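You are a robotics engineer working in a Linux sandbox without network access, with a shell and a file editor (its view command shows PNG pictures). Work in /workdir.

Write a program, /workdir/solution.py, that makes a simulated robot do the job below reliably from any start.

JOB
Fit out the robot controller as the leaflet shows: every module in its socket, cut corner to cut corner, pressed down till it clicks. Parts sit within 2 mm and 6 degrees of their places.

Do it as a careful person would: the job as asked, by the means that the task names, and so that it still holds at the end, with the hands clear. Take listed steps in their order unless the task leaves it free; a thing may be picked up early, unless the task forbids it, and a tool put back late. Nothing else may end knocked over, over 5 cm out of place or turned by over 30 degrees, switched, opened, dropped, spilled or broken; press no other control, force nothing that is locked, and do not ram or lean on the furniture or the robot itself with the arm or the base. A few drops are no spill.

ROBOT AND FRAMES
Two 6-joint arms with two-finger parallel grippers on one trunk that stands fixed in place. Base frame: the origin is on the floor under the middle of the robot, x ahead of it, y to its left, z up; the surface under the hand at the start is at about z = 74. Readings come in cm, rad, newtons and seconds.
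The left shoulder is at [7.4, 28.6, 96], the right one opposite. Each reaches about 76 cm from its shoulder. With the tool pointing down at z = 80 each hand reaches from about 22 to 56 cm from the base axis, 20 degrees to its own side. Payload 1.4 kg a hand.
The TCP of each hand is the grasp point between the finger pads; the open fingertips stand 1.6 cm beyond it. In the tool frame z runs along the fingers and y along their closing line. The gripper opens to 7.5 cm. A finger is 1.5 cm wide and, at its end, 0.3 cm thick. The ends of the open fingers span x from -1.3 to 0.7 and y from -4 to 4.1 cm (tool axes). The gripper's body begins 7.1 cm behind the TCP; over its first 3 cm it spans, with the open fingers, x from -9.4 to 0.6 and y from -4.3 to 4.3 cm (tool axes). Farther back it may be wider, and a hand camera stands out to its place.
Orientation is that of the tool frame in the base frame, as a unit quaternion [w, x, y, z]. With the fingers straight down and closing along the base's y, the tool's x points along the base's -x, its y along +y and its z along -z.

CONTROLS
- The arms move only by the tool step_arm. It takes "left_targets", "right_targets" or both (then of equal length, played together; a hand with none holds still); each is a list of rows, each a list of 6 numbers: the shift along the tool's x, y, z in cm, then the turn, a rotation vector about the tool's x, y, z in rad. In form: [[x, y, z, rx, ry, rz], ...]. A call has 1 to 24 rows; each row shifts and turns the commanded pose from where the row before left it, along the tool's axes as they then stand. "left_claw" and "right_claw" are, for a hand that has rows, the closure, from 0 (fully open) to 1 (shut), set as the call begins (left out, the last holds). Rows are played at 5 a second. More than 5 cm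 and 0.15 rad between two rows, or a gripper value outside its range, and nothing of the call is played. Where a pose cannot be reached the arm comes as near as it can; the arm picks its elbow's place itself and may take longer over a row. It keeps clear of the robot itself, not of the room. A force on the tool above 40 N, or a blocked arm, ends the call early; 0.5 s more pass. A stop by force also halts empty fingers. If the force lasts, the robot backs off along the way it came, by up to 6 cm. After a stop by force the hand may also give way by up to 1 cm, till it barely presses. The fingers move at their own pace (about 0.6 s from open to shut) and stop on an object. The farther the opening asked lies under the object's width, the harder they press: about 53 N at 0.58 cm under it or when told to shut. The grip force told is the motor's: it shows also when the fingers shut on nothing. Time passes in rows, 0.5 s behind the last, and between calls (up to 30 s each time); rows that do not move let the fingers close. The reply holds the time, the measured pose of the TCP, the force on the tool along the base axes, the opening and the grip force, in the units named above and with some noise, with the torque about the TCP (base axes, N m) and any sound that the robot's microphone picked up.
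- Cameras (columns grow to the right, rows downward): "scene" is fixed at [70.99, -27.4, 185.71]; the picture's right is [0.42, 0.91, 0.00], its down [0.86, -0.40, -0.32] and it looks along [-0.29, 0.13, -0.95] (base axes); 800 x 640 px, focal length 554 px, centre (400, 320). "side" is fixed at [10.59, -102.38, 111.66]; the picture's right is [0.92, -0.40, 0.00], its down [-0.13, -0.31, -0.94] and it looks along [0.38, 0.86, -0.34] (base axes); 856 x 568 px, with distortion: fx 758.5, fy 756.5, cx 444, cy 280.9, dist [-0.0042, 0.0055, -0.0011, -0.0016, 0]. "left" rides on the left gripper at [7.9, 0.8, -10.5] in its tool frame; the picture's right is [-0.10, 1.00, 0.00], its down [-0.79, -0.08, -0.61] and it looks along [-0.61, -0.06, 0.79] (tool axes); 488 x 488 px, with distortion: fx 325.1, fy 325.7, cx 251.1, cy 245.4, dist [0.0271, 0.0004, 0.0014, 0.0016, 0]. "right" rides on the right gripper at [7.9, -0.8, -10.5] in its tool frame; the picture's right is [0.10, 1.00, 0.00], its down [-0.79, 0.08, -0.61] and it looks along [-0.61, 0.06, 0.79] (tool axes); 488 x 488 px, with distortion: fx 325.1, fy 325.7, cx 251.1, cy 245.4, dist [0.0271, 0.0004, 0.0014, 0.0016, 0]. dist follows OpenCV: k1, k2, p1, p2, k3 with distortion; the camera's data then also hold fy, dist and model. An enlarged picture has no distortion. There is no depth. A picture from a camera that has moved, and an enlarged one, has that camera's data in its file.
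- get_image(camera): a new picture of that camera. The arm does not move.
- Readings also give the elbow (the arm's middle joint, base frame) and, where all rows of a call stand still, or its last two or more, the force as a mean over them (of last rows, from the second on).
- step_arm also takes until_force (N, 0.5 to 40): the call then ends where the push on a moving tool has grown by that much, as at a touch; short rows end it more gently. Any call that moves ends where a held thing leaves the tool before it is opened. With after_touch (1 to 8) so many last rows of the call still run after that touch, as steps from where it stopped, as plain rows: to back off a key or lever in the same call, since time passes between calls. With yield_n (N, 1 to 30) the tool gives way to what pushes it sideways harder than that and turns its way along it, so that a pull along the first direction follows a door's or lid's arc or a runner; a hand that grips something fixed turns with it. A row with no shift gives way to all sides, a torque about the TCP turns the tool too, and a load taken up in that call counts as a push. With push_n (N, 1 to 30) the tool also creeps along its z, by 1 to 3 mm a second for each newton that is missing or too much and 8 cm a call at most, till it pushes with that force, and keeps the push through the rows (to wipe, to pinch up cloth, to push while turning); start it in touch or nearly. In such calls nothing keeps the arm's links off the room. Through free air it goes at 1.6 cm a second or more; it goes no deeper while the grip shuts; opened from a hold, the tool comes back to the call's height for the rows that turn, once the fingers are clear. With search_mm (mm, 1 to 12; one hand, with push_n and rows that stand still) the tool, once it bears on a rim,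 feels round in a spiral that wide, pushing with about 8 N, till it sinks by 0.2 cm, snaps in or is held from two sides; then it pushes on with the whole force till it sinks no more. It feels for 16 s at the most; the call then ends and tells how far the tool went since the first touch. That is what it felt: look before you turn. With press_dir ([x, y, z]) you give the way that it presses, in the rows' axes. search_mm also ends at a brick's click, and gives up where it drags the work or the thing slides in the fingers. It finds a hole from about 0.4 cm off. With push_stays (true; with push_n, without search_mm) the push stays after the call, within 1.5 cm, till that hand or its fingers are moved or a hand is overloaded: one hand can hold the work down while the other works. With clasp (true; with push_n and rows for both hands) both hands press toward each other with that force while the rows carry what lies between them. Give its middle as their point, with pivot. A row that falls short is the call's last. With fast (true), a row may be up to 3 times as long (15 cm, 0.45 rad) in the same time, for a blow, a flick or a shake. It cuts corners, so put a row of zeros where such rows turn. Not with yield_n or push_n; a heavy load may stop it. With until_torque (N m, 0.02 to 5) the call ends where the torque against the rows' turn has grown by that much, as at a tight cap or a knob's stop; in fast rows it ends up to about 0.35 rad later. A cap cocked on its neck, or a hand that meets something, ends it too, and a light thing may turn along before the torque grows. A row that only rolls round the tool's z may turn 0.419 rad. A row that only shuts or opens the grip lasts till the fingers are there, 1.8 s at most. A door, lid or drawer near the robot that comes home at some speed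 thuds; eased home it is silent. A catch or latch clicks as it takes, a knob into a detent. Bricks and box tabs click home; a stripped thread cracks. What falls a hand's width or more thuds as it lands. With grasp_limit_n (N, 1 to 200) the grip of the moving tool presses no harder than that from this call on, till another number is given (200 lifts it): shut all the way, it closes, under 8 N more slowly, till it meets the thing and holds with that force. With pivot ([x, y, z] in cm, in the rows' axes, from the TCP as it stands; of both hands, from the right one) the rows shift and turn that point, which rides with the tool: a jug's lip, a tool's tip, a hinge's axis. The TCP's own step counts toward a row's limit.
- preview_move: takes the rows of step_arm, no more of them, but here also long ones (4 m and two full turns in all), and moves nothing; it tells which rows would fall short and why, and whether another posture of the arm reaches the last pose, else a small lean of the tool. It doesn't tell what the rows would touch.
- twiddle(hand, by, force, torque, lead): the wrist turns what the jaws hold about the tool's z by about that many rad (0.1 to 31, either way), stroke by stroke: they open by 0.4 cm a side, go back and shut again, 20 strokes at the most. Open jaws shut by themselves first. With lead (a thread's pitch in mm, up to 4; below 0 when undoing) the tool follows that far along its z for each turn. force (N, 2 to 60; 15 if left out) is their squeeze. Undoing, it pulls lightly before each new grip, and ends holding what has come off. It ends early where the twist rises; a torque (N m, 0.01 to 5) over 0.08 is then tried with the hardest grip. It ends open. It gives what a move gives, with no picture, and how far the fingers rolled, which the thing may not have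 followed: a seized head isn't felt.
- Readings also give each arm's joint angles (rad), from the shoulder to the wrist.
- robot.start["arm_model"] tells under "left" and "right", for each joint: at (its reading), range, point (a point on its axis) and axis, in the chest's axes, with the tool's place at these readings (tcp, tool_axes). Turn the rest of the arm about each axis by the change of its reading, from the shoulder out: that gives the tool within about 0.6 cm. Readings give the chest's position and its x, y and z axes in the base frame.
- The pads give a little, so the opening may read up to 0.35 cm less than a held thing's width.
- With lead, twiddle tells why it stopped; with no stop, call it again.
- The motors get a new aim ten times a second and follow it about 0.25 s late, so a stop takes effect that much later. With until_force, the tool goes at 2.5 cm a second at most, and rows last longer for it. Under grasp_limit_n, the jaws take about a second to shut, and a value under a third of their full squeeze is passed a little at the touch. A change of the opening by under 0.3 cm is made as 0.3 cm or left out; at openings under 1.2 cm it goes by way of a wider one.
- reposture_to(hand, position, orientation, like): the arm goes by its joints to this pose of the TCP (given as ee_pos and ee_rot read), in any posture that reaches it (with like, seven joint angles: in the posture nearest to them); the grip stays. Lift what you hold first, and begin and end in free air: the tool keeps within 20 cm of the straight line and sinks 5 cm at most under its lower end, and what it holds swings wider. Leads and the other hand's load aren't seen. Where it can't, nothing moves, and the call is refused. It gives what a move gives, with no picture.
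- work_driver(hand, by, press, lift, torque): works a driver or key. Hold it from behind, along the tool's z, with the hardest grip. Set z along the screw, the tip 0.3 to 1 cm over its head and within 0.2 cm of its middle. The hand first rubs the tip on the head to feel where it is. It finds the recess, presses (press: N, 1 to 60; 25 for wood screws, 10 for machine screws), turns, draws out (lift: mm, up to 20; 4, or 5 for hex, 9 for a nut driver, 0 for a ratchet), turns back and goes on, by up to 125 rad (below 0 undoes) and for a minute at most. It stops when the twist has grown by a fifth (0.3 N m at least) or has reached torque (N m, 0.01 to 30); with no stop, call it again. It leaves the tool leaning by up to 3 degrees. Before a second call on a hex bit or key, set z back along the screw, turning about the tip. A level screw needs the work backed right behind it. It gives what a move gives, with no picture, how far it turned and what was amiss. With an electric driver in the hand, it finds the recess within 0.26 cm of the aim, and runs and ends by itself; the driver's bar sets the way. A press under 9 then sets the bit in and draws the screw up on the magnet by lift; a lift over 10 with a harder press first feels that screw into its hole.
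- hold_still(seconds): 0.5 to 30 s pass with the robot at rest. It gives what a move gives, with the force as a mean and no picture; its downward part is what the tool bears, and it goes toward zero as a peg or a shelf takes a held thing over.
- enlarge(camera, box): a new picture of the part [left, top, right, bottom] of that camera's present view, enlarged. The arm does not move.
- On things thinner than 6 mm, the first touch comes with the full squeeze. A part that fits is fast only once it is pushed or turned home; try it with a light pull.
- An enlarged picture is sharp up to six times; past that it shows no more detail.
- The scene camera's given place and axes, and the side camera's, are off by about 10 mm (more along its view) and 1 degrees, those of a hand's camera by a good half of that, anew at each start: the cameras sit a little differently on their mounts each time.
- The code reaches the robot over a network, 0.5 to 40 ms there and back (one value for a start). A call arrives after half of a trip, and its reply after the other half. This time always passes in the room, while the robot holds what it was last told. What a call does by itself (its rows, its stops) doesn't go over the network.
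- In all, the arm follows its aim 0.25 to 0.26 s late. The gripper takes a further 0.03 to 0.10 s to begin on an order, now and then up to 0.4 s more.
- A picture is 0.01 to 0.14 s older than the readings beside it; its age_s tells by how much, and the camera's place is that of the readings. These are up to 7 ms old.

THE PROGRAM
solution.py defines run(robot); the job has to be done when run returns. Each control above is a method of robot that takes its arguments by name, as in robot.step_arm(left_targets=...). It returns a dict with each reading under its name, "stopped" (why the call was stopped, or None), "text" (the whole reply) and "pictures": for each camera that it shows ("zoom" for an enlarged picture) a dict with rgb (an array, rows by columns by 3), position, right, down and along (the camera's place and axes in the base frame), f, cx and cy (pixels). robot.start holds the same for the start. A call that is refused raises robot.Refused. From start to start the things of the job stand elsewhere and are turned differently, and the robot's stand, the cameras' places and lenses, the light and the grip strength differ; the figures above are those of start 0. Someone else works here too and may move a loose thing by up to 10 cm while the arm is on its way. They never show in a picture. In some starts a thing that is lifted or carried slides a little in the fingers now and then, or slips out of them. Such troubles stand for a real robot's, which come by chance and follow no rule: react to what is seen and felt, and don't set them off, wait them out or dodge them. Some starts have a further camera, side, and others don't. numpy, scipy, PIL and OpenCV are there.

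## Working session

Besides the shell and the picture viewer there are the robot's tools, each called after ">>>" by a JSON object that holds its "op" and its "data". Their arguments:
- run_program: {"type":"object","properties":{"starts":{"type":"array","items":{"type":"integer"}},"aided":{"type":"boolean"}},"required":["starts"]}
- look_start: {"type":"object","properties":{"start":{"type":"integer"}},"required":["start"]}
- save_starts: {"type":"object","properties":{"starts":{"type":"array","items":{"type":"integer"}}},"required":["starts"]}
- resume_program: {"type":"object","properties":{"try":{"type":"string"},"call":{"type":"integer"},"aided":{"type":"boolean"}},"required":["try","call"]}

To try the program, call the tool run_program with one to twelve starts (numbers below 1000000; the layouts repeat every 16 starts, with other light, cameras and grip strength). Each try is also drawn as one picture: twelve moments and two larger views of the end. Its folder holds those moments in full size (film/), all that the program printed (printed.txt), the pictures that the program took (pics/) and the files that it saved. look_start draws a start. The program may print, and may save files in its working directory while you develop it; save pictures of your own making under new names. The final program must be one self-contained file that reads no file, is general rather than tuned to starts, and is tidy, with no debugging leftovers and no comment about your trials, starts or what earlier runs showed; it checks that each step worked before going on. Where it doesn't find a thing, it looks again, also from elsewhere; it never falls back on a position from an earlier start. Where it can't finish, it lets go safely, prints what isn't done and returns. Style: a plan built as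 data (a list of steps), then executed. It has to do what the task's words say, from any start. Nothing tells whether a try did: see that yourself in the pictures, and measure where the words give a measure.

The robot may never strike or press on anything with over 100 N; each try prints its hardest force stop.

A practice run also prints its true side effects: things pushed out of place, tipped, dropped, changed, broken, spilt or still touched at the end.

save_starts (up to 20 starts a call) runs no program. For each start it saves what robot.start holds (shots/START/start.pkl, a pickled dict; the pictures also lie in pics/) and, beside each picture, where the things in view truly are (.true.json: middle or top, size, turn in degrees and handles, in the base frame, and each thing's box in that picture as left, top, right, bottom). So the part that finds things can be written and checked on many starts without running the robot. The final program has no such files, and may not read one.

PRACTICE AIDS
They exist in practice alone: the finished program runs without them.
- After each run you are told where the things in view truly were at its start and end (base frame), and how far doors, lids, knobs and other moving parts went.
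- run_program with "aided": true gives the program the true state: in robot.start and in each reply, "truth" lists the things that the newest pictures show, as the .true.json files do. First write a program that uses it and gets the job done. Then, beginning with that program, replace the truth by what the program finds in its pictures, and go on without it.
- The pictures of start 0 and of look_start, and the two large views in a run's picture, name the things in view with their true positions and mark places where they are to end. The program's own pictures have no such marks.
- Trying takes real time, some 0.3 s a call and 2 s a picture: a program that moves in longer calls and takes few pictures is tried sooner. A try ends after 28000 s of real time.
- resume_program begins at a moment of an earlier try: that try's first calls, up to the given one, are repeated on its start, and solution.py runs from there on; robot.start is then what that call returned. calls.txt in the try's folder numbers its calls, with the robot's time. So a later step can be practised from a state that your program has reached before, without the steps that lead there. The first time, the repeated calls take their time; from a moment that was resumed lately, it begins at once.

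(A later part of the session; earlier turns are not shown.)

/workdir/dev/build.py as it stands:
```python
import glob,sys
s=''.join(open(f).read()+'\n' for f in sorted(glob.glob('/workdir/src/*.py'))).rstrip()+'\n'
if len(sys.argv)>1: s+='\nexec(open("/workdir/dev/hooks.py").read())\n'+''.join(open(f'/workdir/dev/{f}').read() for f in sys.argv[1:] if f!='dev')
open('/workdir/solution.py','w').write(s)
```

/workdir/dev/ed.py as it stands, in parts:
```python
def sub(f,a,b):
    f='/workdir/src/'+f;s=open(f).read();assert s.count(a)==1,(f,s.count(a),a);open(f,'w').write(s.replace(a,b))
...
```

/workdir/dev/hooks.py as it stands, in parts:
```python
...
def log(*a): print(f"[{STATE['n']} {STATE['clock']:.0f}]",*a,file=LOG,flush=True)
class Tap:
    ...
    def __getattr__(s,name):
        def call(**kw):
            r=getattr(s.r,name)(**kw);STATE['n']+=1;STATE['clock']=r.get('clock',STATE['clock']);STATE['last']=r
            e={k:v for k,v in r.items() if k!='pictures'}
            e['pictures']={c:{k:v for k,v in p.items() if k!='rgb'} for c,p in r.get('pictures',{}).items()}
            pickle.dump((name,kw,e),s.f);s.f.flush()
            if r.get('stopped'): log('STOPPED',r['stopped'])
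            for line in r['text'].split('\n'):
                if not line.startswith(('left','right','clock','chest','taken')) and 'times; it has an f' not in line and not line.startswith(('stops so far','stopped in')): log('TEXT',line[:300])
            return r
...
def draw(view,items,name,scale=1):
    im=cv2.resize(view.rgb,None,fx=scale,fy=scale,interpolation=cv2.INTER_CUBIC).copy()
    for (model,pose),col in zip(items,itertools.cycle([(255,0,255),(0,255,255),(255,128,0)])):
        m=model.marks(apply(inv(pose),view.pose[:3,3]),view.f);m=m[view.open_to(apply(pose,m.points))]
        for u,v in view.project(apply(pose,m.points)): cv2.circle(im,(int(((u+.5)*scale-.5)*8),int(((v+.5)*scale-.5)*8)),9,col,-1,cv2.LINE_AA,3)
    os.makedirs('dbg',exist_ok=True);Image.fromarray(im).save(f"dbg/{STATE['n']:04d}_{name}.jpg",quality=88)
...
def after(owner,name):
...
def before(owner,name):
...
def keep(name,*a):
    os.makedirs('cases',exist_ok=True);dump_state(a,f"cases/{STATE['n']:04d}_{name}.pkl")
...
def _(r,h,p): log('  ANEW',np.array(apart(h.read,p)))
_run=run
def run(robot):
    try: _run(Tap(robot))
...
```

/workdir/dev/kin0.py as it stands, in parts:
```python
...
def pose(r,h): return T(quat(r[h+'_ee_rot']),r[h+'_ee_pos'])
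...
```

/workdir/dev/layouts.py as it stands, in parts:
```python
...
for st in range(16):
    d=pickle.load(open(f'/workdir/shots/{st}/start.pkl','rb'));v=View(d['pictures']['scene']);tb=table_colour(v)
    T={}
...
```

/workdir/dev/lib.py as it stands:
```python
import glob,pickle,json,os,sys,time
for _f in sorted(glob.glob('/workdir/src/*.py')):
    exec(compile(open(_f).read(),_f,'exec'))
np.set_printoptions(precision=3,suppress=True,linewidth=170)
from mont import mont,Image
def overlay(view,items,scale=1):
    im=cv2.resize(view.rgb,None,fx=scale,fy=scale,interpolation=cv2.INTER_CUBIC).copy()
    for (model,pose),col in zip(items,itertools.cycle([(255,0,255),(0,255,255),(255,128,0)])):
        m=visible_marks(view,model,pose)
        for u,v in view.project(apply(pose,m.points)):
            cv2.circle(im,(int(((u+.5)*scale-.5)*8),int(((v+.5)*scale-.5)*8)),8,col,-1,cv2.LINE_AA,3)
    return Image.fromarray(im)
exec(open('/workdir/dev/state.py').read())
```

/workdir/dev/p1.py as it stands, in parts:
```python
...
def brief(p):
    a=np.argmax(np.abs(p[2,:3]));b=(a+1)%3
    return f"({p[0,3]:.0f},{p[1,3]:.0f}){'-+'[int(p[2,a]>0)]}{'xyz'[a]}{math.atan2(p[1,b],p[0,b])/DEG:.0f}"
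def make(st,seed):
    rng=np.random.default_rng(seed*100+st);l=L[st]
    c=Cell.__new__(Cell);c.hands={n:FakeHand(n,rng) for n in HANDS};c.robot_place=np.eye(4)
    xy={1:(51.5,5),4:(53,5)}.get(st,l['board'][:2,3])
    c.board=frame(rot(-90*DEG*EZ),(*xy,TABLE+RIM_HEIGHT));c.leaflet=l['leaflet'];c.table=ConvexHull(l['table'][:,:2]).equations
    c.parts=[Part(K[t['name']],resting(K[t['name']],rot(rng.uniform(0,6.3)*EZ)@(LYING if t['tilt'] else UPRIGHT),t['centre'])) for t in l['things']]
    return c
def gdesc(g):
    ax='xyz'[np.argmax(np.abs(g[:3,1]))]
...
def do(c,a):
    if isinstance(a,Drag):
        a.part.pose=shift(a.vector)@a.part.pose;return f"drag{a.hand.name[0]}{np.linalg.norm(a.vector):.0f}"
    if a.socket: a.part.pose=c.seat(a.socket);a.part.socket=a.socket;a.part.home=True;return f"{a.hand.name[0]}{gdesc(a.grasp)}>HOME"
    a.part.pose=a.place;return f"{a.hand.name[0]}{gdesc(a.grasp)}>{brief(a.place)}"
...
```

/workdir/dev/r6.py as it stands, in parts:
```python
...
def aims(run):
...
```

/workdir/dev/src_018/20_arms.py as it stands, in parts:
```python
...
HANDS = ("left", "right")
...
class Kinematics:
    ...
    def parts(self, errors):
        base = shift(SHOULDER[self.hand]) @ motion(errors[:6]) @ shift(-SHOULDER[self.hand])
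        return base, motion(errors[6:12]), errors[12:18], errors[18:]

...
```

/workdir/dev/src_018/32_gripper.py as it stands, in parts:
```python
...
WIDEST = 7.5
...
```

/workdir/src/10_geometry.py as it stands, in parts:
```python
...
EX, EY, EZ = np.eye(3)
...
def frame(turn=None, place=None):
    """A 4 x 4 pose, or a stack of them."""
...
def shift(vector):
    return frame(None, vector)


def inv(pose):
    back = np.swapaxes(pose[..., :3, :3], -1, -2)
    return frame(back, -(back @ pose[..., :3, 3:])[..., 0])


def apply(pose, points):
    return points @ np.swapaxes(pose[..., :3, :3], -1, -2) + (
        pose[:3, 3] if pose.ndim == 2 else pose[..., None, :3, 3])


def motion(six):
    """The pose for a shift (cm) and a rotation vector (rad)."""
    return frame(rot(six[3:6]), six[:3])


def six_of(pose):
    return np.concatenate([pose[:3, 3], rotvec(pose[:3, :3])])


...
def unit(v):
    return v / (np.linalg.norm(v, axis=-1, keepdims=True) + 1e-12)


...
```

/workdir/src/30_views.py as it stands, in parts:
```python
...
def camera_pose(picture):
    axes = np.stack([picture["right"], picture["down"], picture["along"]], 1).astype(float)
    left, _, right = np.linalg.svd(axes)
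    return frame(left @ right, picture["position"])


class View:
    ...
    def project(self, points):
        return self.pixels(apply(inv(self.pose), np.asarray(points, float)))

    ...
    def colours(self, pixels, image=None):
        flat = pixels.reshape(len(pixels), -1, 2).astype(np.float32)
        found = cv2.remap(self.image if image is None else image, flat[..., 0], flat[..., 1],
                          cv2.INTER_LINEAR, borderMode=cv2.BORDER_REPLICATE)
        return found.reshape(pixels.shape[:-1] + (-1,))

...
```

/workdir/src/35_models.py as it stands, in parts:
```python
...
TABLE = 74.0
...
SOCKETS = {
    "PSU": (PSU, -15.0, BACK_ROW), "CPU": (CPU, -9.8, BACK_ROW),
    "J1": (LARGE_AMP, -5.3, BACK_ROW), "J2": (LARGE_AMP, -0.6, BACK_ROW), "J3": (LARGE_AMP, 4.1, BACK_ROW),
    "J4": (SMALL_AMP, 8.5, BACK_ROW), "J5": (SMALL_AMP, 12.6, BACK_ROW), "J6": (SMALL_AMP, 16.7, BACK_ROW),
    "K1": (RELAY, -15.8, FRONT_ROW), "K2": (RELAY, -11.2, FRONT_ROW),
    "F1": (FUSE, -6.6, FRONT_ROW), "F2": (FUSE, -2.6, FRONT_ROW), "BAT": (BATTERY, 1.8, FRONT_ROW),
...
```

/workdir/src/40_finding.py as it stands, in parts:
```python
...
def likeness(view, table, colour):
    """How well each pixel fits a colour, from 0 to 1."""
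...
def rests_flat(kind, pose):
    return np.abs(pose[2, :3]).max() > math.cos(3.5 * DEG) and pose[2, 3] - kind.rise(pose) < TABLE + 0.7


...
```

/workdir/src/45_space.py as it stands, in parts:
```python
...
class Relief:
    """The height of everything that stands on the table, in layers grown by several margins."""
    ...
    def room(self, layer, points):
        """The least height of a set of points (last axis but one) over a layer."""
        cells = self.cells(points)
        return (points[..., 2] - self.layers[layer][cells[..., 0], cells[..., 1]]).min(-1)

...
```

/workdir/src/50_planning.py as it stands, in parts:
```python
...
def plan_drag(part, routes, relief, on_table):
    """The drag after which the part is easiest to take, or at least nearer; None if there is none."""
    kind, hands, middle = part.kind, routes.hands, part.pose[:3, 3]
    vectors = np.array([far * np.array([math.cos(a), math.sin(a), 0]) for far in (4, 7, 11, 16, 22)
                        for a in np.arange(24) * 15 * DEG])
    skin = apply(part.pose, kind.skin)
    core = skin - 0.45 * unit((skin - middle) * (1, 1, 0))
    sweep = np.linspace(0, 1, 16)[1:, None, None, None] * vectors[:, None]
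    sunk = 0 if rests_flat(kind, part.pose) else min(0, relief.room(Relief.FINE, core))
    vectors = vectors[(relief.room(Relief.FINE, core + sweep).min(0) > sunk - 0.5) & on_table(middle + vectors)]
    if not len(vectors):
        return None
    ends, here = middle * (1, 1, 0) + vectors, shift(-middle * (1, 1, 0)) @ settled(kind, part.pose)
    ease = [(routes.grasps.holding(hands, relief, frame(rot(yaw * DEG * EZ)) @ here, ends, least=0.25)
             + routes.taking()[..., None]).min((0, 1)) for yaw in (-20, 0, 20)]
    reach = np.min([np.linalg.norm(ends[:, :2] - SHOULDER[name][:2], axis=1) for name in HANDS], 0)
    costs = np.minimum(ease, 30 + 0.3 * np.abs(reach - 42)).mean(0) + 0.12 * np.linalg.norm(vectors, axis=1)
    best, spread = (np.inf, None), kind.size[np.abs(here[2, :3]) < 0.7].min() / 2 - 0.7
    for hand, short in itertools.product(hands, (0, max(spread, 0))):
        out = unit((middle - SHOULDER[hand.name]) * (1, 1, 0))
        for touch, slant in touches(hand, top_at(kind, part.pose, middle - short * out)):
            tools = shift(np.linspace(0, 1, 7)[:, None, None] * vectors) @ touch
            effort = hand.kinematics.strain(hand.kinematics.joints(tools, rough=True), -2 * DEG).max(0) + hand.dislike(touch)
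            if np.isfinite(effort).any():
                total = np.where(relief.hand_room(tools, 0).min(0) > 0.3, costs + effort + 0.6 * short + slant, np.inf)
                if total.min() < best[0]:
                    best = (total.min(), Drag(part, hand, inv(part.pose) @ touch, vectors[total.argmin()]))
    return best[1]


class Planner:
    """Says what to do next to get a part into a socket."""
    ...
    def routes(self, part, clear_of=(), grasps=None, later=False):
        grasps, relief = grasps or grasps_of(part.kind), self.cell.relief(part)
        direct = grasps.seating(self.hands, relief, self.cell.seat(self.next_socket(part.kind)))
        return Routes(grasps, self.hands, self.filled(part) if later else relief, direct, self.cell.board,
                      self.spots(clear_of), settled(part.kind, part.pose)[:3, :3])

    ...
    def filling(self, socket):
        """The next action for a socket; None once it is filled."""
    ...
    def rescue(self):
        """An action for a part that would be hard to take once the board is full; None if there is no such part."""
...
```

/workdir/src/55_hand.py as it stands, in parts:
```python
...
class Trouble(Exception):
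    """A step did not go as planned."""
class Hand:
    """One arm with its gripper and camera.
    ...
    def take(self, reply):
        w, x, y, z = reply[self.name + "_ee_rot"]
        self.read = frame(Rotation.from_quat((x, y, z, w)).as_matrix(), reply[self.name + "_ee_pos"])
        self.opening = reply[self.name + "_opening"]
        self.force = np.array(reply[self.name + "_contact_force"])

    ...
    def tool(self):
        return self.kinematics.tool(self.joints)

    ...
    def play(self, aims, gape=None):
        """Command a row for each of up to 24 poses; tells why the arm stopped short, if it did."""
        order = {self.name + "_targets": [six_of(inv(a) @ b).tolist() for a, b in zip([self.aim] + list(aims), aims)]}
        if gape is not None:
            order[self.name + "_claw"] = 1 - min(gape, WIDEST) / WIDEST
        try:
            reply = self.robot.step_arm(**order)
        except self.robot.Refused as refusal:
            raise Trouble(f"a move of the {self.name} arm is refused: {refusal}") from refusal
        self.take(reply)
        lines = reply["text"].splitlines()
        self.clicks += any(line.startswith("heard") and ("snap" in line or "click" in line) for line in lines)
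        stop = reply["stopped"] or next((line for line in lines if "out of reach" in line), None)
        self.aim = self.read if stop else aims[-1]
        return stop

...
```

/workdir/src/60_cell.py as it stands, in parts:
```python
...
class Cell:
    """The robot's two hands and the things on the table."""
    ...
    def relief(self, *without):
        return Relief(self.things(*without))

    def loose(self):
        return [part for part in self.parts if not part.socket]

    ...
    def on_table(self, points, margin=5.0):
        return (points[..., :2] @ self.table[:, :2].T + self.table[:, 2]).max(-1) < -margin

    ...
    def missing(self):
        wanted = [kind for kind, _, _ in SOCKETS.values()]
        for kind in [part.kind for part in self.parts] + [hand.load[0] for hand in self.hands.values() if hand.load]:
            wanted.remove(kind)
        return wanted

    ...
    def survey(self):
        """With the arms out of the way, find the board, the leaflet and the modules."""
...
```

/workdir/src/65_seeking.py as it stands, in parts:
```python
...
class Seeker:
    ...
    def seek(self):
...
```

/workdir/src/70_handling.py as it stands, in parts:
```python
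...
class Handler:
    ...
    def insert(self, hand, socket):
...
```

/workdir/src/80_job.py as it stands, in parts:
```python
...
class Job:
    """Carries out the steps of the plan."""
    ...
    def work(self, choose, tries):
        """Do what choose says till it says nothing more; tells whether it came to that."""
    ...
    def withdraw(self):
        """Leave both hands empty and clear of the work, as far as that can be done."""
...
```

```bash
cd /workdir/dev && cat > p2.py <<'EOF'
import sys
sys.argv=['x']
from p1 import *
st=6
c=make(st,1);P=Planner(c)
print(brief(c.board),brief(c.leaflet))
for k in range(12):
    try: a=P.rescue()
    except Trouble as e: print('TROUBLE',e);break
    if a is None: break
    print('['+a.part.kind.name[:7]+brief(a.part.pose)+']'+do(c,a))
for p in c.loose():
    if p.pose[0,3]>55:
        rel=c.relief(p);skin=apply(p.pose,p.kind.skin);middle=p.pose[:3,3]
        core=skin-0.45*unit((skin-middle)*(1,1,0))
        print(p.kind.name,brief(p.pose),rel.room(Relief.FINE,core),rel.room(Relief.FINE,core*(1,1,0)+TABLE*EZ),rests_flat(p.kind,p.pose),apply(inv(c.board),skin)[:,1].min())
        d=plan_drag(p,P.routes(p,later=True),rel,c.on_table);print('   drag',d and d.vector)
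EOF
python p2.py
```

```text
(54,-5)+z-90 (78,-3)+z-9
[fuse ca(53,21)+x141]lz90>(38,3)+x120
TROUBLE the large amplifier is out of reach
large amplifier (64,9)+x-119 -3.5999984741210938 -3.5999984741210938 True 5.39910997968105
   drag None
small amplifier (58,-42)+x124 -0.09999847412109375 -0.09999847412109375 True -0.29150582558035865
   drag [ 2.828 -2.828  0.   ]
small amplifier (66,-32)+x92 -0.09999847412109375 -0.09999847412109375 True 9.416013815561662
   drag [ 3.864 -1.035  0.   ]
safety relay (58,30)+x-18 -0.09999847412109375 -0.09999847412109375 True 1.1328632632491278
   drag [-11.314 -11.314   0.   ]
fuse carrier (71,31)+x-116 -0.09999847412109375 -0.09999847412109375 True 15.145200991286842
   drag [-4.  0.  0.]
safety relay (57,40)+x50 -0.09999847412109375 -0.09999847412109375 True 0.5341744771995636
   drag [-4.  0.  0.]
grey terminal block (69,-50)+x-153 -0.09999847412109375 -0.09999847412109375 True 12.748968990343698
   drag [-3.864  1.035  0.   ]
```

```bash
cd /workdir/dev && python - <<'EOF'
import pickle,numpy as np,json,glob
np.set_printoptions(precision=1,suppress=True)
L=pickle.load(open('layouts.pkl','rb'))
for st in (6,8):
    print(st,L[st]['board'][:3,3])
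    for t in L[st]['things']:
        if 'large' in t['name']: print('  ',t)
EOF
grep -E "survey|large amp" ../runs/018_start6/log.txt | head -12; ls ../runs | tail -30
```

```text
6 [54.  -5.  76.4]
   {'name': 'large amplifier', 'centre': [48.2, 47.6, 75.3], 'size': [2.6, 7.2, 7.0], 'yaw': -27.0, 'tilt': 90, 'foot_top_z': [74.0, 76.6], 'box': [293, 443, 401, 528]}
   {'name': 'large amplifier', 'centre': [64.2, 9.0, 75.3], 'size': [2.6, 7.2, 7.0], 'yaw': -11.0, 'tilt': 90, 'foot_top_z': [74.0, 76.6], 'box': [272, 283, 334, 320]}
   {'name': 'large amplifier', 'centre': [33.8, 14.1, 75.3], 'size': [2.6, 7.2, 7.0], 'yaw': -86.0, 'tilt': 90, 'foot_top_z': [74.0, 76.6], 'box': [492, 306, 564, 355]}
8 [51.   5.  76.4]
   {'name': 'large amplifier', 'centre': [35.2, 9.7, 75.3], 'size': [2.6, 7.2, 7.0], 'yaw': -113.0, 'tilt': 90, 'foot_top_z': [74.0, 76.6], 'box': [518, 320, 587, 363]}
   {'name': 'large amplifier', 'centre': [34.0, 47.5, 75.3], 'size': [2.6, 7.2, 7.0], 'yaw': 146.0, 'tilt': 90, 'foot_top_z': [74.0, 76.6], 'box': [428, 444, 546, 530]}
   {'name': 'large amplifier', 'centre': [64.2, 23.4, 75.3], 'size': [2.6, 7.2, 7.0], 'yaw': -16.0, 'tilt': 90, 'foot_top_z': [74.0, 76.6], 'box': [258, 328, 329, 372]}
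[23 7] survey missing [] board (53.5,-5.7,76.40)+z/0 yaw-90 leaflet (77.0,-2.9,74.00)+z/0 yaw-9
[23 7]     large amplifier (51.1,46.8,75.30)+x/0 yaw-10
[23 7]     large amplifier (36.8,13.3,75.30)+x/0 yaw-68
[23 7]     large amplifier (67.3,8.3,75.30)+x/0 yaw6
[111 172] PLAN left large amplifier (67.3,8.3,75.30)+x/0 yaw6 z90 -> (32.0,-3.0,75.30)+x/0 yaw-150 q [ 23.44  66.44  55.11  20.72 104.83  22.71]
[115 183]   near large amplifier 0.81 127 (67.5,8.6,75.06)+x/0 yaw6 off [ 0.27  0.23 -0.24] 0.3 doubt 0.038 0.3s
[120 187]   near large amplifier 0.82 123 (67.7,8.6,75.11)+x/0 yaw7 off [0.1  0.05 0.05] 0.2 doubt 0.036 0.2s
[127 193]   held large amplifier 0.5 149 off [0.01 0.01 0.01] [-0.11  0.71  0.07] y 0.01 doubt 0.037 0.2s
[131 202]   held large amplifier 0.91 150 off [ 0.06  0.   -0.02] [ 0.09 -0.69  0.13] y 0.01 doubt 0.022 0.3s
[143 212]   near large amplifier 0.92 206 (32.1,-3.2,75.28)+x/0 yaw-150 off [ 0.11 -0.1  -0.02] 0.3 doubt 0.016 0.4s
[313 415] PLAN right large amplifier (32.1,-3.2,75.30)+x/0 yaw-150 y40 -> J1 q [ 30.29  35.63 121.5   18.93  38.11 -88.15]
[319 430]   near large amplifier 0.91 162 (32.3,-2.6,75.24)+x/0 yaw-150 off [ 0.2   0.6  -0.06] 0.1 doubt 0.026 0.4s
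005_start8
006_start12
007_start16
008_start0
009_start0
010_start0
011_start0
012_start0
012_start8
013_start1
013_start10
013_start11
013_start6
014_start6
015_start6
016_start11
017_start11
018_start11
018_start12
018_start13
018_start14
018_start15
018_start2
018_start3
018_start4
018_start5
018_start6
018_start7
018_start9
019_start24
```

```bash
cd /workdir/dev && python - <<'EOF'
from ed import *
sub('50_planning.py','''    core = skin - 0.45 * unit((skin - middle) * (1, 1, 0))
''','''    core = skin - 0.45 * unit((skin - middle) * (1, 1, 0))
    core = core[relief.room(Relief.FINE, core[:, None]) > -0.5]
''')
sub('50_planning.py','''    sunk = 0 if rests_flat(kind, part.pose) else min(0, relief.room(Relief.FINE, core))
    vectors = vectors[(relief.room(Relief.FINE, core + sweep).min(0) > sunk - 0.5) & on_table(middle + vectors)]
''','''    vectors = vectors[(relief.room(Relief.FINE, core + sweep).min(0) > -0.5) & on_table(middle + vectors)]
''')
EOF
cat ed.py; (python p1.py 1 6 8 0 1 2 3 4 5 > /tmp/p1a.txt 2>&1 &) ; python p1.py 2 7 9 10 11 12 13 14 15 6 8; sleep 20; cat /tmp/p1a.txt
```

```text
def sub(f,a,b):
    f='/workdir/src/'+f;s=open(f).read();assert s.count(a)==1,(f,s.count(a),a);open(f,'w').write(s.replace(a,b))
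def span(f,a,b,new):
    f='/workdir/src/'+f;s=open(f).read();i=s.index(a);j=s.index(b,i+1) if b else len(s);open(f,'w').write(s[:i]+new+s[j:])
  back [large a(61,20)+x134]lz90>(44,33)+x120 0.9s
7 moves 36 fail 0 29s 324 MB
9 moves 31 fail 0 15s 324 MB
  back [large a(69,19)+x-97]ly130>(38,33)+x-120 [safety (62,-7)+x48]dragr4 [safety (64,-10)+x48]rz90>(56,-30)+x90 5.1s
10 moves 34 fail 0 23s 358 MB
  back [safety (72,22)+x-63]dragl4 [safety (69,25)+x-63]ly130>(35,-18)+x-120 4.3s
11 moves 36 fail 0 28s 358 MB
12 moves 37 fail 0 28s 363 MB
13 moves 35 fail 0 23s 363 MB
14 moves 33 fail 0 20s 363 MB
15 moves 36 fail 0 25s 363 MB
  back [fuse ca(53,21)+x-22]ly90>(38,-3)+x120 TROUBLE the large amplifier is out of reach 4.1s
  J3 TROUBLE the large amplifier is out of reach 1.3s
6 moves 32 fail 1 28s 363 MB
  back [large a(64,23)+x-39]dragl4 1.3s
8 moves 35 fail 0 21s 363 MB
  back [fuse ca(53,21)+x141]lz90>(38,3)+x120 TROUBLE the large amplifier is out of reach 4.3s
  J3 TROUBLE the large amplifier is out of reach 1.1s
6 moves 30 fail 1 27s 337 MB
  back [large a(64,23)+x56]dragl4 1.6s
8 moves 34 fail 0 21s 337 MB
0 moves 34 fail 0 19s 337 MB
  back [red ter(64,-6)+x178]rz90>(35,9)+x150 3.6s
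1 moves 34 fail 0 25s 363 MB
  back [power s(77,24)+x63]dragl7 2.0s
2 moves 34 fail 0 24s 363 MB
3 moves 34 fail 0 20s 363 MB
4 moves 33 fail 0 24s 363 MB
5 moves 37 fail 0 29s 372 MB
```

```bash
cd /workdir/dev && python - <<'EOF'
s=open('p1.py').read()
s=s.replace("""    return c
def gdesc""","""    for p in c.parts:
        rel=c.relief(*c.parts)
        while rel.room(Relief.FINE,apply(p.pose,p.kind.skin))<-.5 and abs(p.pose[0,3]-c.board[0,3])<16: p.pose=shift(.3*unit((p.pose-c.board)[:3,3]*(1,.1,0)))@p.pose
    return c
def gdesc""")
open('p1.py','w').write(s)
EOF
(python p1.py 1 6 8 6 > /tmp/p1a.txt 2>&1 &) ; python p1.py 2 6 8; python p1.py 3 6 8;  cat /tmp/p1a.txt
```

```text
  back [large a(69,10)+x-51]dragl7 3.2s
6 moves 36 fail 0 31s 339 MB
  back [large a(66,24)+x-39]lz90>(26,30)-y30 0.6s
8 moves 34 fail 0 21s 339 MB
  back [large a(68,9)+x160]lz90>(35,3)+x150 2.4s
6 moves 33 fail 0 26s 341 MB
  back [large a(66,24)+x63]ly45>(29,33)+z0 0.7s
8 moves 32 fail 0 18s 341 MB
  back [large a(69,10)+x-119]ly135>(32,0)+x-150 2.2s
6 moves 32 fail 0 25s 337 MB
  back [large a(66,24)+x56]ly45>(35,-6)+z-150 0.7s
8 moves 33 fail 0 20s 337 MB
  back [large a(69,10)+x-119]ly135>(32,0)+x-150 2.0s
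6 moves 32 fail 0 24s 352 MB
```

```bash
cd /workdir/dev && python - <<'EOF'
s=open('hooks.py').read()
s=s.replace("""_run=run
""","""def truth_near(c,kind,pose):
    ts=[t for t in STATE.get('truth',[]) if t.get('name')==kind.name and 'centre' in t]
    if not ts: return ''
    off=c.robot_place[:3,3];t=min(ts,key=lambda t:np.linalg.norm(np.array(t['centre'])+off-pose[:3,3]))
    return f"truth {np.array(t['centre'])+off} tilt {t.get('tilt')} {t.get('foot_top_z')}"
_glance=Cell.glance
def glance(c):
    was=list(c.parts);_glance(c)
    for p in was:
        if not p.socket:
            inner=c.overview.project(apply(p.pose,0.6*p.kind.skin))[:,None]
            bare,own=(c.overview.colours(inner,likeness(c.overview,c.table_colour,k)).mean() for k in('table',p.kind.colour))
            if p not in c.parts or (bare>.4 and own<.3): log('  glance','GONE' if p not in c.parts else 'kept',p.kind.name,brief(p.pose),round(bare,2),round(own,2))
Cell.glance=glance
@before(Seeker,'comb')
def _(s,view,table,closer):
    log('COMB',[k.name for k in s.cell.missing()],view.pose[:3,3]);draw(view,[(p.kind,p.pose) for p in s.cell.parts],'comb',1.5);keep('comb',s.cell,view,table)
@after(G,'recognise_tumbled')
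def _(r,view,table,kind,point,reach):
    log('  tumbled',kind.name,point,[round(a,2) for a,_ in r[:4]],brief(r[0][1]) if r else '',f"{STATE['dt']:.1f}s");draw(view,[(kind,p) for _,p in r[:1]],'tumbled');keep('tumbled',view,table,kind,point,reach)
@after(G,'identify')
def _(r,views,kind,guesses):
    log('  identify',kind.name,len(views),len(guesses),round(r.support,2),brief(r.pose),f"{STATE['dt']:.1f}s");keep('identify',views,kind,guesses)
    for i,v in enumerate(views): draw(v,[(kind,r.pose)],f'identify{i}')
@after(Seeker,'part_at')
def _(r,s,kind,pose): log('FOUND',kind.name,brief(r.pose),r.socket,truth_near(s.cell,kind,pose))
@after(Cell,'spot_board')
def _(r,c,slack): log('  spot_board',None if r is None else six_of(inv(c.board)@r)*(1,1,1,57,57,57) if c.board is not None else brief(r))
_run=run
""")
s=s.replace("""            if r.get('stopped'): log(""","""            if r.get('truth') and kw.get('camera')=='scene' and name=='get_image': STATE['truth']=r['truth'] if isinstance(r['truth'],list) else r['truth'].get('things',[])
            if r.get('stopped'): log(""")
s=s.replace("""if not line.startswith(('left','right','clock','chest','taken'))""","""if not line.startswith(('left','right','clock','chest','taken','truth'))""")
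open('hooks.py','w').write(s)
open('t_stress.py','w').write('''
_follow=Hand.follow;_run2=run
def follow(h,aims,paces,gape=None):
    if h.load and len(aims)>58 and STATE.get('drop'):
        share=STATE.pop('drop');opened=np.flatnonzero(np.asarray(paces)>3);k=opened[int(share*(len(opened)-1))]
        _follow(h,aims[:k],paces[:k],gape);log('FORCED DROP',h.load[0].name,brief(h.tool@h.load[1]))
        h.play([h.aim]*3,WIDEST);h.play([h.aim]*2,0)
        raise Trouble('forced drop')
    return _follow(h,aims,paces,gape)
Hand.follow=follow
@before(Handler,'insert')
def _(s,h,socket):
    if socket in STATE['drops']: STATE['drop']=STATE['drops'].pop(socket)
def run(robot):
    rng=np.random.default_rng(int(robot.start['pictures']['scene']['rgb'].sum())%100000)
    STATE['drops']={s:rng.uniform(.55,1) for s in rng.choice(list(SOCKETS),3,replace=False)};log('drops',STATE['drops'])
    _run2(robot)
''')
EOF
python - <<'EOF'
import json,glob
f=glob.glob('/workdir/shots/6/pics/*scene*.true.json')[0]
d=json.load(open(f));print(type(d), list(d)[:5] if isinstance(d,dict) else d[:2])
EOF
ls /workdir/shots/6 /workdir/shots/6/pics; df -h /workdir | tail -1; du -sh /workdir/runs
```

```text
<class 'dict'> ['time_s', 'things']
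/workdir/shots/6:
pics
start.pkl

/workdir/shots/6/pics:
000_left.json
000_left.png
000_left.true.json
000_right.json
000_right.png
000_right.true.json
000_scene.json
000_scene.png
000_scene.true.json
000_side.json
000_side.png
000_side.true.json
/dev/vda        252G  6.6G   75G   9% /
5.1G	/workdir/runs
```

```bash
mkdir -p /tmp/smoke && cd /workdir/dev && cat > smoke.py <<'EOF'
import sys,os,pickle,glob,copy
sys.path.insert(0,'/workdir/dev');os.chdir('/tmp/smoke')
for _f in sorted(glob.glob('/workdir/src/*.py')): exec(compile(open(_f).read(),_f,'exec'))
exec(open('/workdir/dev/hooks.py').read())
class Fake:
    class Refused(Exception): pass
    def __init__(s,st):
        s.start=pickle.load(open(f'/workdir/shots/{st}/start.pkl','rb'));s.r={k:v for k,v in s.start.items() if k!='pictures'};s.r['stopped']=None;s.r['text']='clock'
        s.pics=s.start['pictures'];s.pose={};s.mount={}
        for h in HANDS:
            w,x,y,z=s.r[h+'_ee_rot'];s.pose[h]=frame(Rotation.from_quat((x,y,z,w)).as_matrix(),s.r[h+'_ee_pos']);s.mount[h]=inv(s.pose[h])@camera_pose(s.pics[h])
    def reply(s):
        for h in HANDS:
            x,y,z,w=Rotation.from_matrix(s.pose[h][:3,:3]).as_quat();s.r[h+'_ee_rot']=[w,x,y,z];s.r[h+'_ee_pos']=s.pose[h][:3,3].tolist()
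        return dict(s.r)
    def step_arm(s,**kw):
        for h in HANDS:
            for row in kw.get(h+'_targets',[]):
                assert np.linalg.norm(row[:3])<=5 and np.linalg.norm(row[3:])<=.15,row
                s.pose[h]=s.pose[h]@motion(np.array(row))
            if h+'_claw' in kw: s.r[h+'_opening']=7.5*(1-kw[h+'_claw'])
        return s.reply()
    def reposture_to(s,**kw): return s.reply()
    def pic(s,camera):
        p=dict(s.pics[camera])
        if camera in HANDS:
            c=s.pose[camera]@s.mount[camera];p.update(position=c[:3,3],right=c[:3,0],down=c[:3,1],along=c[:3,2])
        return p
    def get_image(s,camera): return dict(s.reply(),pictures={camera:s.pic(camera)})
    def enlarge(s,camera,box):
        p=s.pic(camera);l,t,r,b=box;H,W=p['rgb'].shape[:2];assert 0<=l<r<=W and 0<=t<b<=H,box
        k=W/(r-l);p['rgb']=cv2.resize(p['rgb'][t:b,l:r],None,fx=k,fy=k,interpolation=cv2.INTER_CUBIC);p.update(f=p['f']*k,cx=(p['cx']-l)*k,cy=(p['cy']-t)*k,dist=None)
        return dict(s.reply(),pictures={'zoom':p})
f=Fake(int(sys.argv[1]))
# a scene picture with the arms parked
import json
d=f'/workdir/runs/018_start{sys.argv[1]}/pics';first=sorted(glob.glob(d+'/*scene.png'))[1];print(first)
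f.pics['scene']=dict(f.pics['scene'],rgb=np.array(Image.open(first).convert('RGB')))
j=Job(Tap(f));t=time.time();j.survey();print('survey',time.time()-t,[k.name for k in j.cell.missing()])
for h in j.cell.hands.values(): h.kinematics.sightings=[(h.joints,h.tool,np.eye(6))]
j.cell.glance();j.cell.parts.remove(j.cell.parts[3]);j.cell.parts.remove(j.cell.parts[-1])
t=time.time();j.seeker.seek();print('seek',time.time()-t,[k.name for k in j.cell.missing()])
print(j.work(lambda:j.planner.filling('PSU'),2),j.trouble);j.withdraw()
EOF
ls ../runs/018_start3/pics | head -12; timeout 560 python smoke.py 3; cut -c1-200 /tmp/smoke/log.txt | head -70
```

```text
000_left.json
000_left.png
000_right.json
000_right.png
000_scene.json
000_scene.png
000_side.json
000_side.png
004_scene.json
004_scene.png
005_zoom.json
005_zoom.png
[6 0]   spot_board (49.1,-11.3,77.10)+z/0 yaw-89
[41 0] survey missing [] board (49.1,-11.3,76.40)+z/0 yaw-89 leaflet (68.3,-4.5,74.00)+z/0 yaw6
[41 0]     processor module (29.1,-30.9,75.00)+x/0 yaw161
[41 0]     grey terminal block (41.8,40.3,75.50)-z/0 yaw159
[41 0]     large amplifier (59.8,42.6,75.30)+x/0 yaw107
[41 0]     large amplifier (57.5,17.8,75.30)+x/0 yaw178
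[41 0]     power supply (57.6,32.4,76.00)+x/0 yaw175
[41 0]     large amplifier (43.5,38.6,75.30)+x/0 yaw69
[41 0]     small amplifier (25.7,-46.0,75.00)+x/0 yaw-165
[41 0]     small amplifier (45.7,-50.6,75.00)+x/0 yaw87
[41 0]     small amplifier (69.0,-39.4,75.00)+x/0 yaw126
[41 0]     safety relay (47.9,18.1,75.10)+x/0 yaw81
[41 0]     safety relay (33.0,36.4,75.10)+x/0 yaw-142
[41 0]     fuse carrier (34.8,15.6,74.70)+x/0 yaw50
[41 0]     fuse carrier (48.6,30.0,74.70)+x/0 yaw-80
[41 0]     backup battery (54.1,-43.8,75.20)+x/0 yaw-85
[41 0]     green terminal block (31.6,-4.7,74.90)+x/0 yaw91
[41 0]     red terminal block (61.4,-65.3,74.90)+x/0 yaw86
[46 0]   spot_board [-0.   -0.    0.01 -0.01  0.02  0.02]
[46 0] COMB ['large amplifier', 'red terminal block'] [ 14.17 -21.18 197.37]
[47 0]   tumbled large amplifier [57.37 17.94 76.  ] [np.float32(0.62), np.float32(0.59), np.float32(0.57), np.float32(0.55)] (57.8,18.1,74.29)-x/2 yaw89 6.8s
[48 0]   tumbled large amplifier [ 29.99 -60.53  76.  ] [np.float32(0.42), np.float32(0.39), np.float32(0.35), np.float32(0.28)] (28.9,-61.6,75.90)+y/21 yaw39 6.8s
[49 0]   tumbled large amplifier [86.65 44.13 76.  ] [np.float32(0.4), np.float32(0.32), np.float32(0.31), np.float32(0.31)] (87.2,43.2,76.63)+y/38 yaw118 8.3s
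[50 0]   tumbled large amplifier [ 87.08 -56.24  76.  ] [np.float32(0.32), np.float32(0.3), np.float32(0.25), np.float32(0.24)] (87.9,-55.0,77.09)+z/25 yaw178 6.5s
[51 0]   tumbled red terminal block [ 61.11 -64.92  76.  ] [np.float32(0.63), np.float32(0.63), np.float32(0.62), np.float32(0.62)] (61.1,-64.6,76.64)+z/45 yaw-176 7.6s
[69 0]   identify red terminal block 4 26 0.09 (60.7,-63.8,74.75)-z/24 yaw-14 7.2s
[88 0]   identify large amplifier 4 26 0.13 (56.7,16.9,80.55)+y/31 yaw-78 6.6s
[107 0]   identify large amplifier 4 2 0.08 (29.4,-62.0,79.14)-z/14 yaw-45 3.8s
[113 0]   spot_board [-0.   -0.    0.01 -0.01  0.02  0.02]
[113 0] COMB ['large amplifier', 'red terminal block'] [ 14.17 -21.18 197.37]
[114 0]   tumbled large amplifier [57.37 17.94 76.  ] [np.float32(0.62), np.float32(0.59), np.float32(0.57), np.float32(0.55)] (57.8,18.1,74.29)-x/2 yaw89 6.6s
[115 0]   tumbled large amplifier [ 29.99 -60.53  76.  ] [np.float32(0.42), np.float32(0.39), np.float32(0.35), np.float32(0.28)] (28.9,-61.6,75.90)+y/21 yaw39 7.0s
[116 0]   tumbled large amplifier [86.65 44.13 76.  ] [np.float32(0.4), np.float32(0.32), np.float32(0.31), np.float32(0.31)] (87.2,43.2,76.63)+y/38 yaw118 7.1s
[117 0]   tumbled large amplifier [ 87.08 -56.24  76.  ] [np.float32(0.32), np.float32(0.3), np.float32(0.25), np.float32(0.24)] (87.9,-55.0,77.09)+z/25 yaw178 6.1s
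[118 0]   tumbled red terminal block [ 61.11 -64.92  76.  ] [np.float32(0.63), np.float32(0.63), np.float32(0.62), np.float32(0.62)] (61.1,-64.6,76.64)+z/45 yaw-176 6.6s
[137 0]   identify red terminal block 4 26 0.09 (60.7,-63.8,74.75)-z/24 yaw-14 5.9s
[156 0]   identify large amplifier 4 26 0.13 (56.7,16.9,80.55)+y/31 yaw-78 5.6s
[175 0]   identify large amplifier 4 2 0.08 (29.4,-62.0,79.14)-z/14 yaw-45 3.5s
[180 0] COMB ['large amplifier', 'red terminal block'] [ 40.86  17.43 106.16]
[181 0]   tumbled large amplifier [76.5  46.93 76.  ] []  1.3s
[182 0]   tumbled large amplifier [70.06 35.72 76.  ] []  1.6s
[183 0]   tumbled large amplifier [50.42 36.63 76.  ] []  0.9s
[184 0]   tumbled large amplifier [82.78 38.62 76.  ] []  1.6s
[185 0]   tumbled red terminal block [36.38  9.37 76.  ] [np.float32(0.41), np.float32(0.34), np.float32(0.29), np.float32(0.29)] (37.8,9.2,76.81)+y/35 yaw45 4.9s
[186 0]   tumbled red terminal block [34.29 11.94 76.7 ] [np.float32(-0.04), np.float32(-0.04), np.float32(-0.05), np.float32(-0.06)] (34.3,12.4,76.71)+z/22 yaw76 4.5s
[187 0]   tumbled red terminal block [37.2  13.25 76.7 ] [np.float32(0.25), np.float32(0.23), np.float32(0.22), np.float32(0.2)] (37.6,10.1,77.57)+y/25 yaw-41 8.1s
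[188 0]   tumbled red terminal block [34.9 15.5 76.7] [np.float32(-0.03), np.float32(-0.04), np.float32(-0.05), np.float32(-0.05)] (35.3,15.7,76.75)+y/12 yaw-180 4.9s
[205 0]   identify red terminal block 4 2 0.05 (36.4,8.7,76.21)-z/41 yaw-40 3.4s
[211 0] COMB ['large amplifier', 'red terminal block'] [ 38.97 -13.08 106.16]
[212 0]   tumbled large amplifier [34.72 26.43 76.  ] []  1.3s
[213 0]   tumbled large amplifier [73.18 33.2  76.  ] []  1.4s
[214 0]   tumbled large amplifier [30.34  7.72 76.  ] []  0.9s
[215 0]   tumbled large amplifier [27.41 19.4  76.  ] []  1.0s
[219 0] COMB ['large amplifier', 'red terminal block'] [ 27.94  -2.07 108.54]
[220 0]   tumbled large amplifier [25.98 41.09 76.  ] []  1.3s
[221 0]   tumbled large amplifier [32.79 25.92 76.  ] []  1.3s
[222 0]   tumbled large amplifier [37.21 -0.45 76.6 ] [np.float32(0.67), np.float32(0.61), np.float32(0.59), np.float32(0.58)] (38.0,-0.1,74.78)-x/20 yaw20 8.3s
[223 0]   tumbled large amplifier [35.21 42.94 76.  ] []  1.1s
[242 0]   identify large amplifier 4 39 0.04 (36.8,0.4,75.17)+x/24 yaw-157 5.6s
[247 0] COMB ['large amplifier', 'red terminal block'] [ 32.77  36.58 108.54]
[248 0]   tumbled large amplifier [27.24 48.6  76.  ] [np.float32(0.71), np.float32(0.61), np.float32(0.6), np.float32(0.59)] (28.3,49.2,76.11)-z/8 yaw96 2.9s
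[249 0]   tumbled large amplifier [40.85 45.04 77.5 ] [np.float32(0.57), np.float32(0.55), np.float32(0.52), np.float32(0.5)] (41.3,44.9,75.18)+y/22 yaw-19 7.6s
[250 0]   tumbled large amplifier [59.19 49.29 76.  ] [np.float32(0.63), np.float32(0.63), np.float32(0.62), np.float32(0.62)] (59.9,48.1,77.43)+y/16 yaw30 5.8s
[251 0]   tumbled large amplifier [30.49 43.82 76.  ] [np.float32(0.7), np.float32(0.7), np.float32(0.67), np.float32(0.66)] (30.8,46.5,76.67)+z/23 yaw-175 6.3s
[252 0]   tumbled red terminal block [24.64 24.88 76.  ] [np.float32(0.38), np.float32(0.33), np.float32(0.31), np.float32(0.29)] (26.5,25.9,76.62)+y/34 yaw-93 5.9s
[253 0]   tumbled red terminal block [23.07 27.69 82.25] [np.float32(0.02), np.float32(0.01), np.float32(0.01), np.float32(-0.03)] (23.7,29.0,82.82)+y/22 yaw45 5.1s
[254 0]   tumbled red terminal block [24.79 28.74 76.  ] [np.float32(0.23), np.float32(0.23), np.float32(0.22), np.float32(0.22)] (26.5,26.5,76.07)+y/35 yaw-92 10.3s
[255 0]   tumbled red terminal block [23.08 30.74 82.25] [np.float32(-0.05), np.float32(-0.05), np.float32(-0.05), np.float32(-0.06)] (23.1,31.0,82.21)+y/25 yaw-46 8.2s
[272 0]   identify large amplifier 4 26 0.06 (30.6,48.9,78.60)-z/5 yaw-24 6.7s
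[289 0]   identify large amplifier 4 26 0.05 (30.9,43.4,78.51)-z/9 yaw11 6.0s
```

```bash
cd /workdir/dev && sed -i "s/^j.cell.glance();j.cell.parts.remove.*/j.cell.glance();Seeker.seek=lambda s:None;print(j.seeker.part_at(PSU,j.cell.seat('PSU')).socket)/" smoke.py && timeout 500 python -u smoke.py 3; tail -12 /tmp/smoke/log.txt | cut -c1-200; cd /workdir && python dev/build.py t_stress.py && tail -22 solution.py
```

```text
/workdir/runs/018_start3/pics/004_scene.png
survey 62.29414629936218 []
PSU
seek 3.5762786865234375e-06 []
False no power supply is found
[41 0]     safety relay (47.9,18.1,75.10)+x/0 yaw81
[41 0]     safety relay (33.0,36.4,75.10)+x/0 yaw-142
[41 0]     fuse carrier (34.8,15.6,74.70)+x/0 yaw50
[41 0]     fuse carrier (48.6,30.0,74.70)+x/0 yaw-80
[41 0]     backup battery (54.1,-43.8,75.20)+x/0 yaw-85
[41 0]     green terminal block (31.6,-4.7,74.90)+x/0 yaw91
[41 0]     red terminal block (61.4,-65.3,74.90)+x/0 yaw86
[42 0] FOUND power supply (52.7,3.7,78.40)+z/0 yaw-89 PSU 
[43 0] PLAN left power supply (57.6,32.4,76.00)+x/0 yaw175 y45 -> (26.0,27.0,77.20)+z/0 yaw0 q [  7.73  71.53  44.21  67.38 134.91  94.41]
[46 0]   near power supply 0.18 195 (56.2,33.7,76.10)+x/0 yaw-172 off [-1.43  1.24  0.1 ] 12.9 0.4s
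[46 0] TROUBLE the power supply is not where it was
[47 0] TROUBLE no power supply is found
    job.withdraw()
    undone = [socket for socket in SOCKETS if not any(part.home for part in job.cell.parts if part.socket == socket)]
    print(f"Not clicked home: {', '.join(undone)}." if undone else "Every module has clicked into its socket.")

exec(open("/workdir/dev/hooks.py").read())

_follow=Hand.follow;_run2=run
def follow(h,aims,paces,gape=None):
    if h.load and len(aims)>58 and STATE.get('drop'):
        share=STATE.pop('drop');opened=np.flatnonzero(np.asarray(paces)>3);k=opened[int(share*(len(opened)-1))]
        _follow(h,aims[:k],paces[:k],gape);log('FORCED DROP',h.load[0].name,brief(h.tool@h.load[1]))
        h.play([h.aim]*3,WIDEST);h.play([h.aim]*2,0)
        raise Trouble('forced drop')
    return _follow(h,aims,paces,gape)
Hand.follow=follow
@before(Handler,'insert')
def _(s,h,socket):
    if socket in STATE['drops']: STATE['drop']=STATE['drops'].pop(socket)
def run(robot):
    rng=np.random.default_rng(int(robot.start['pictures']['scene']['rgb'].sum())%100000)
    STATE['drops']={s:rng.uniform(.55,1) for s in rng.choice(list(SOCKETS),3,replace=False)};log('drops',STATE['drops'])
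    _run2(robot)
```

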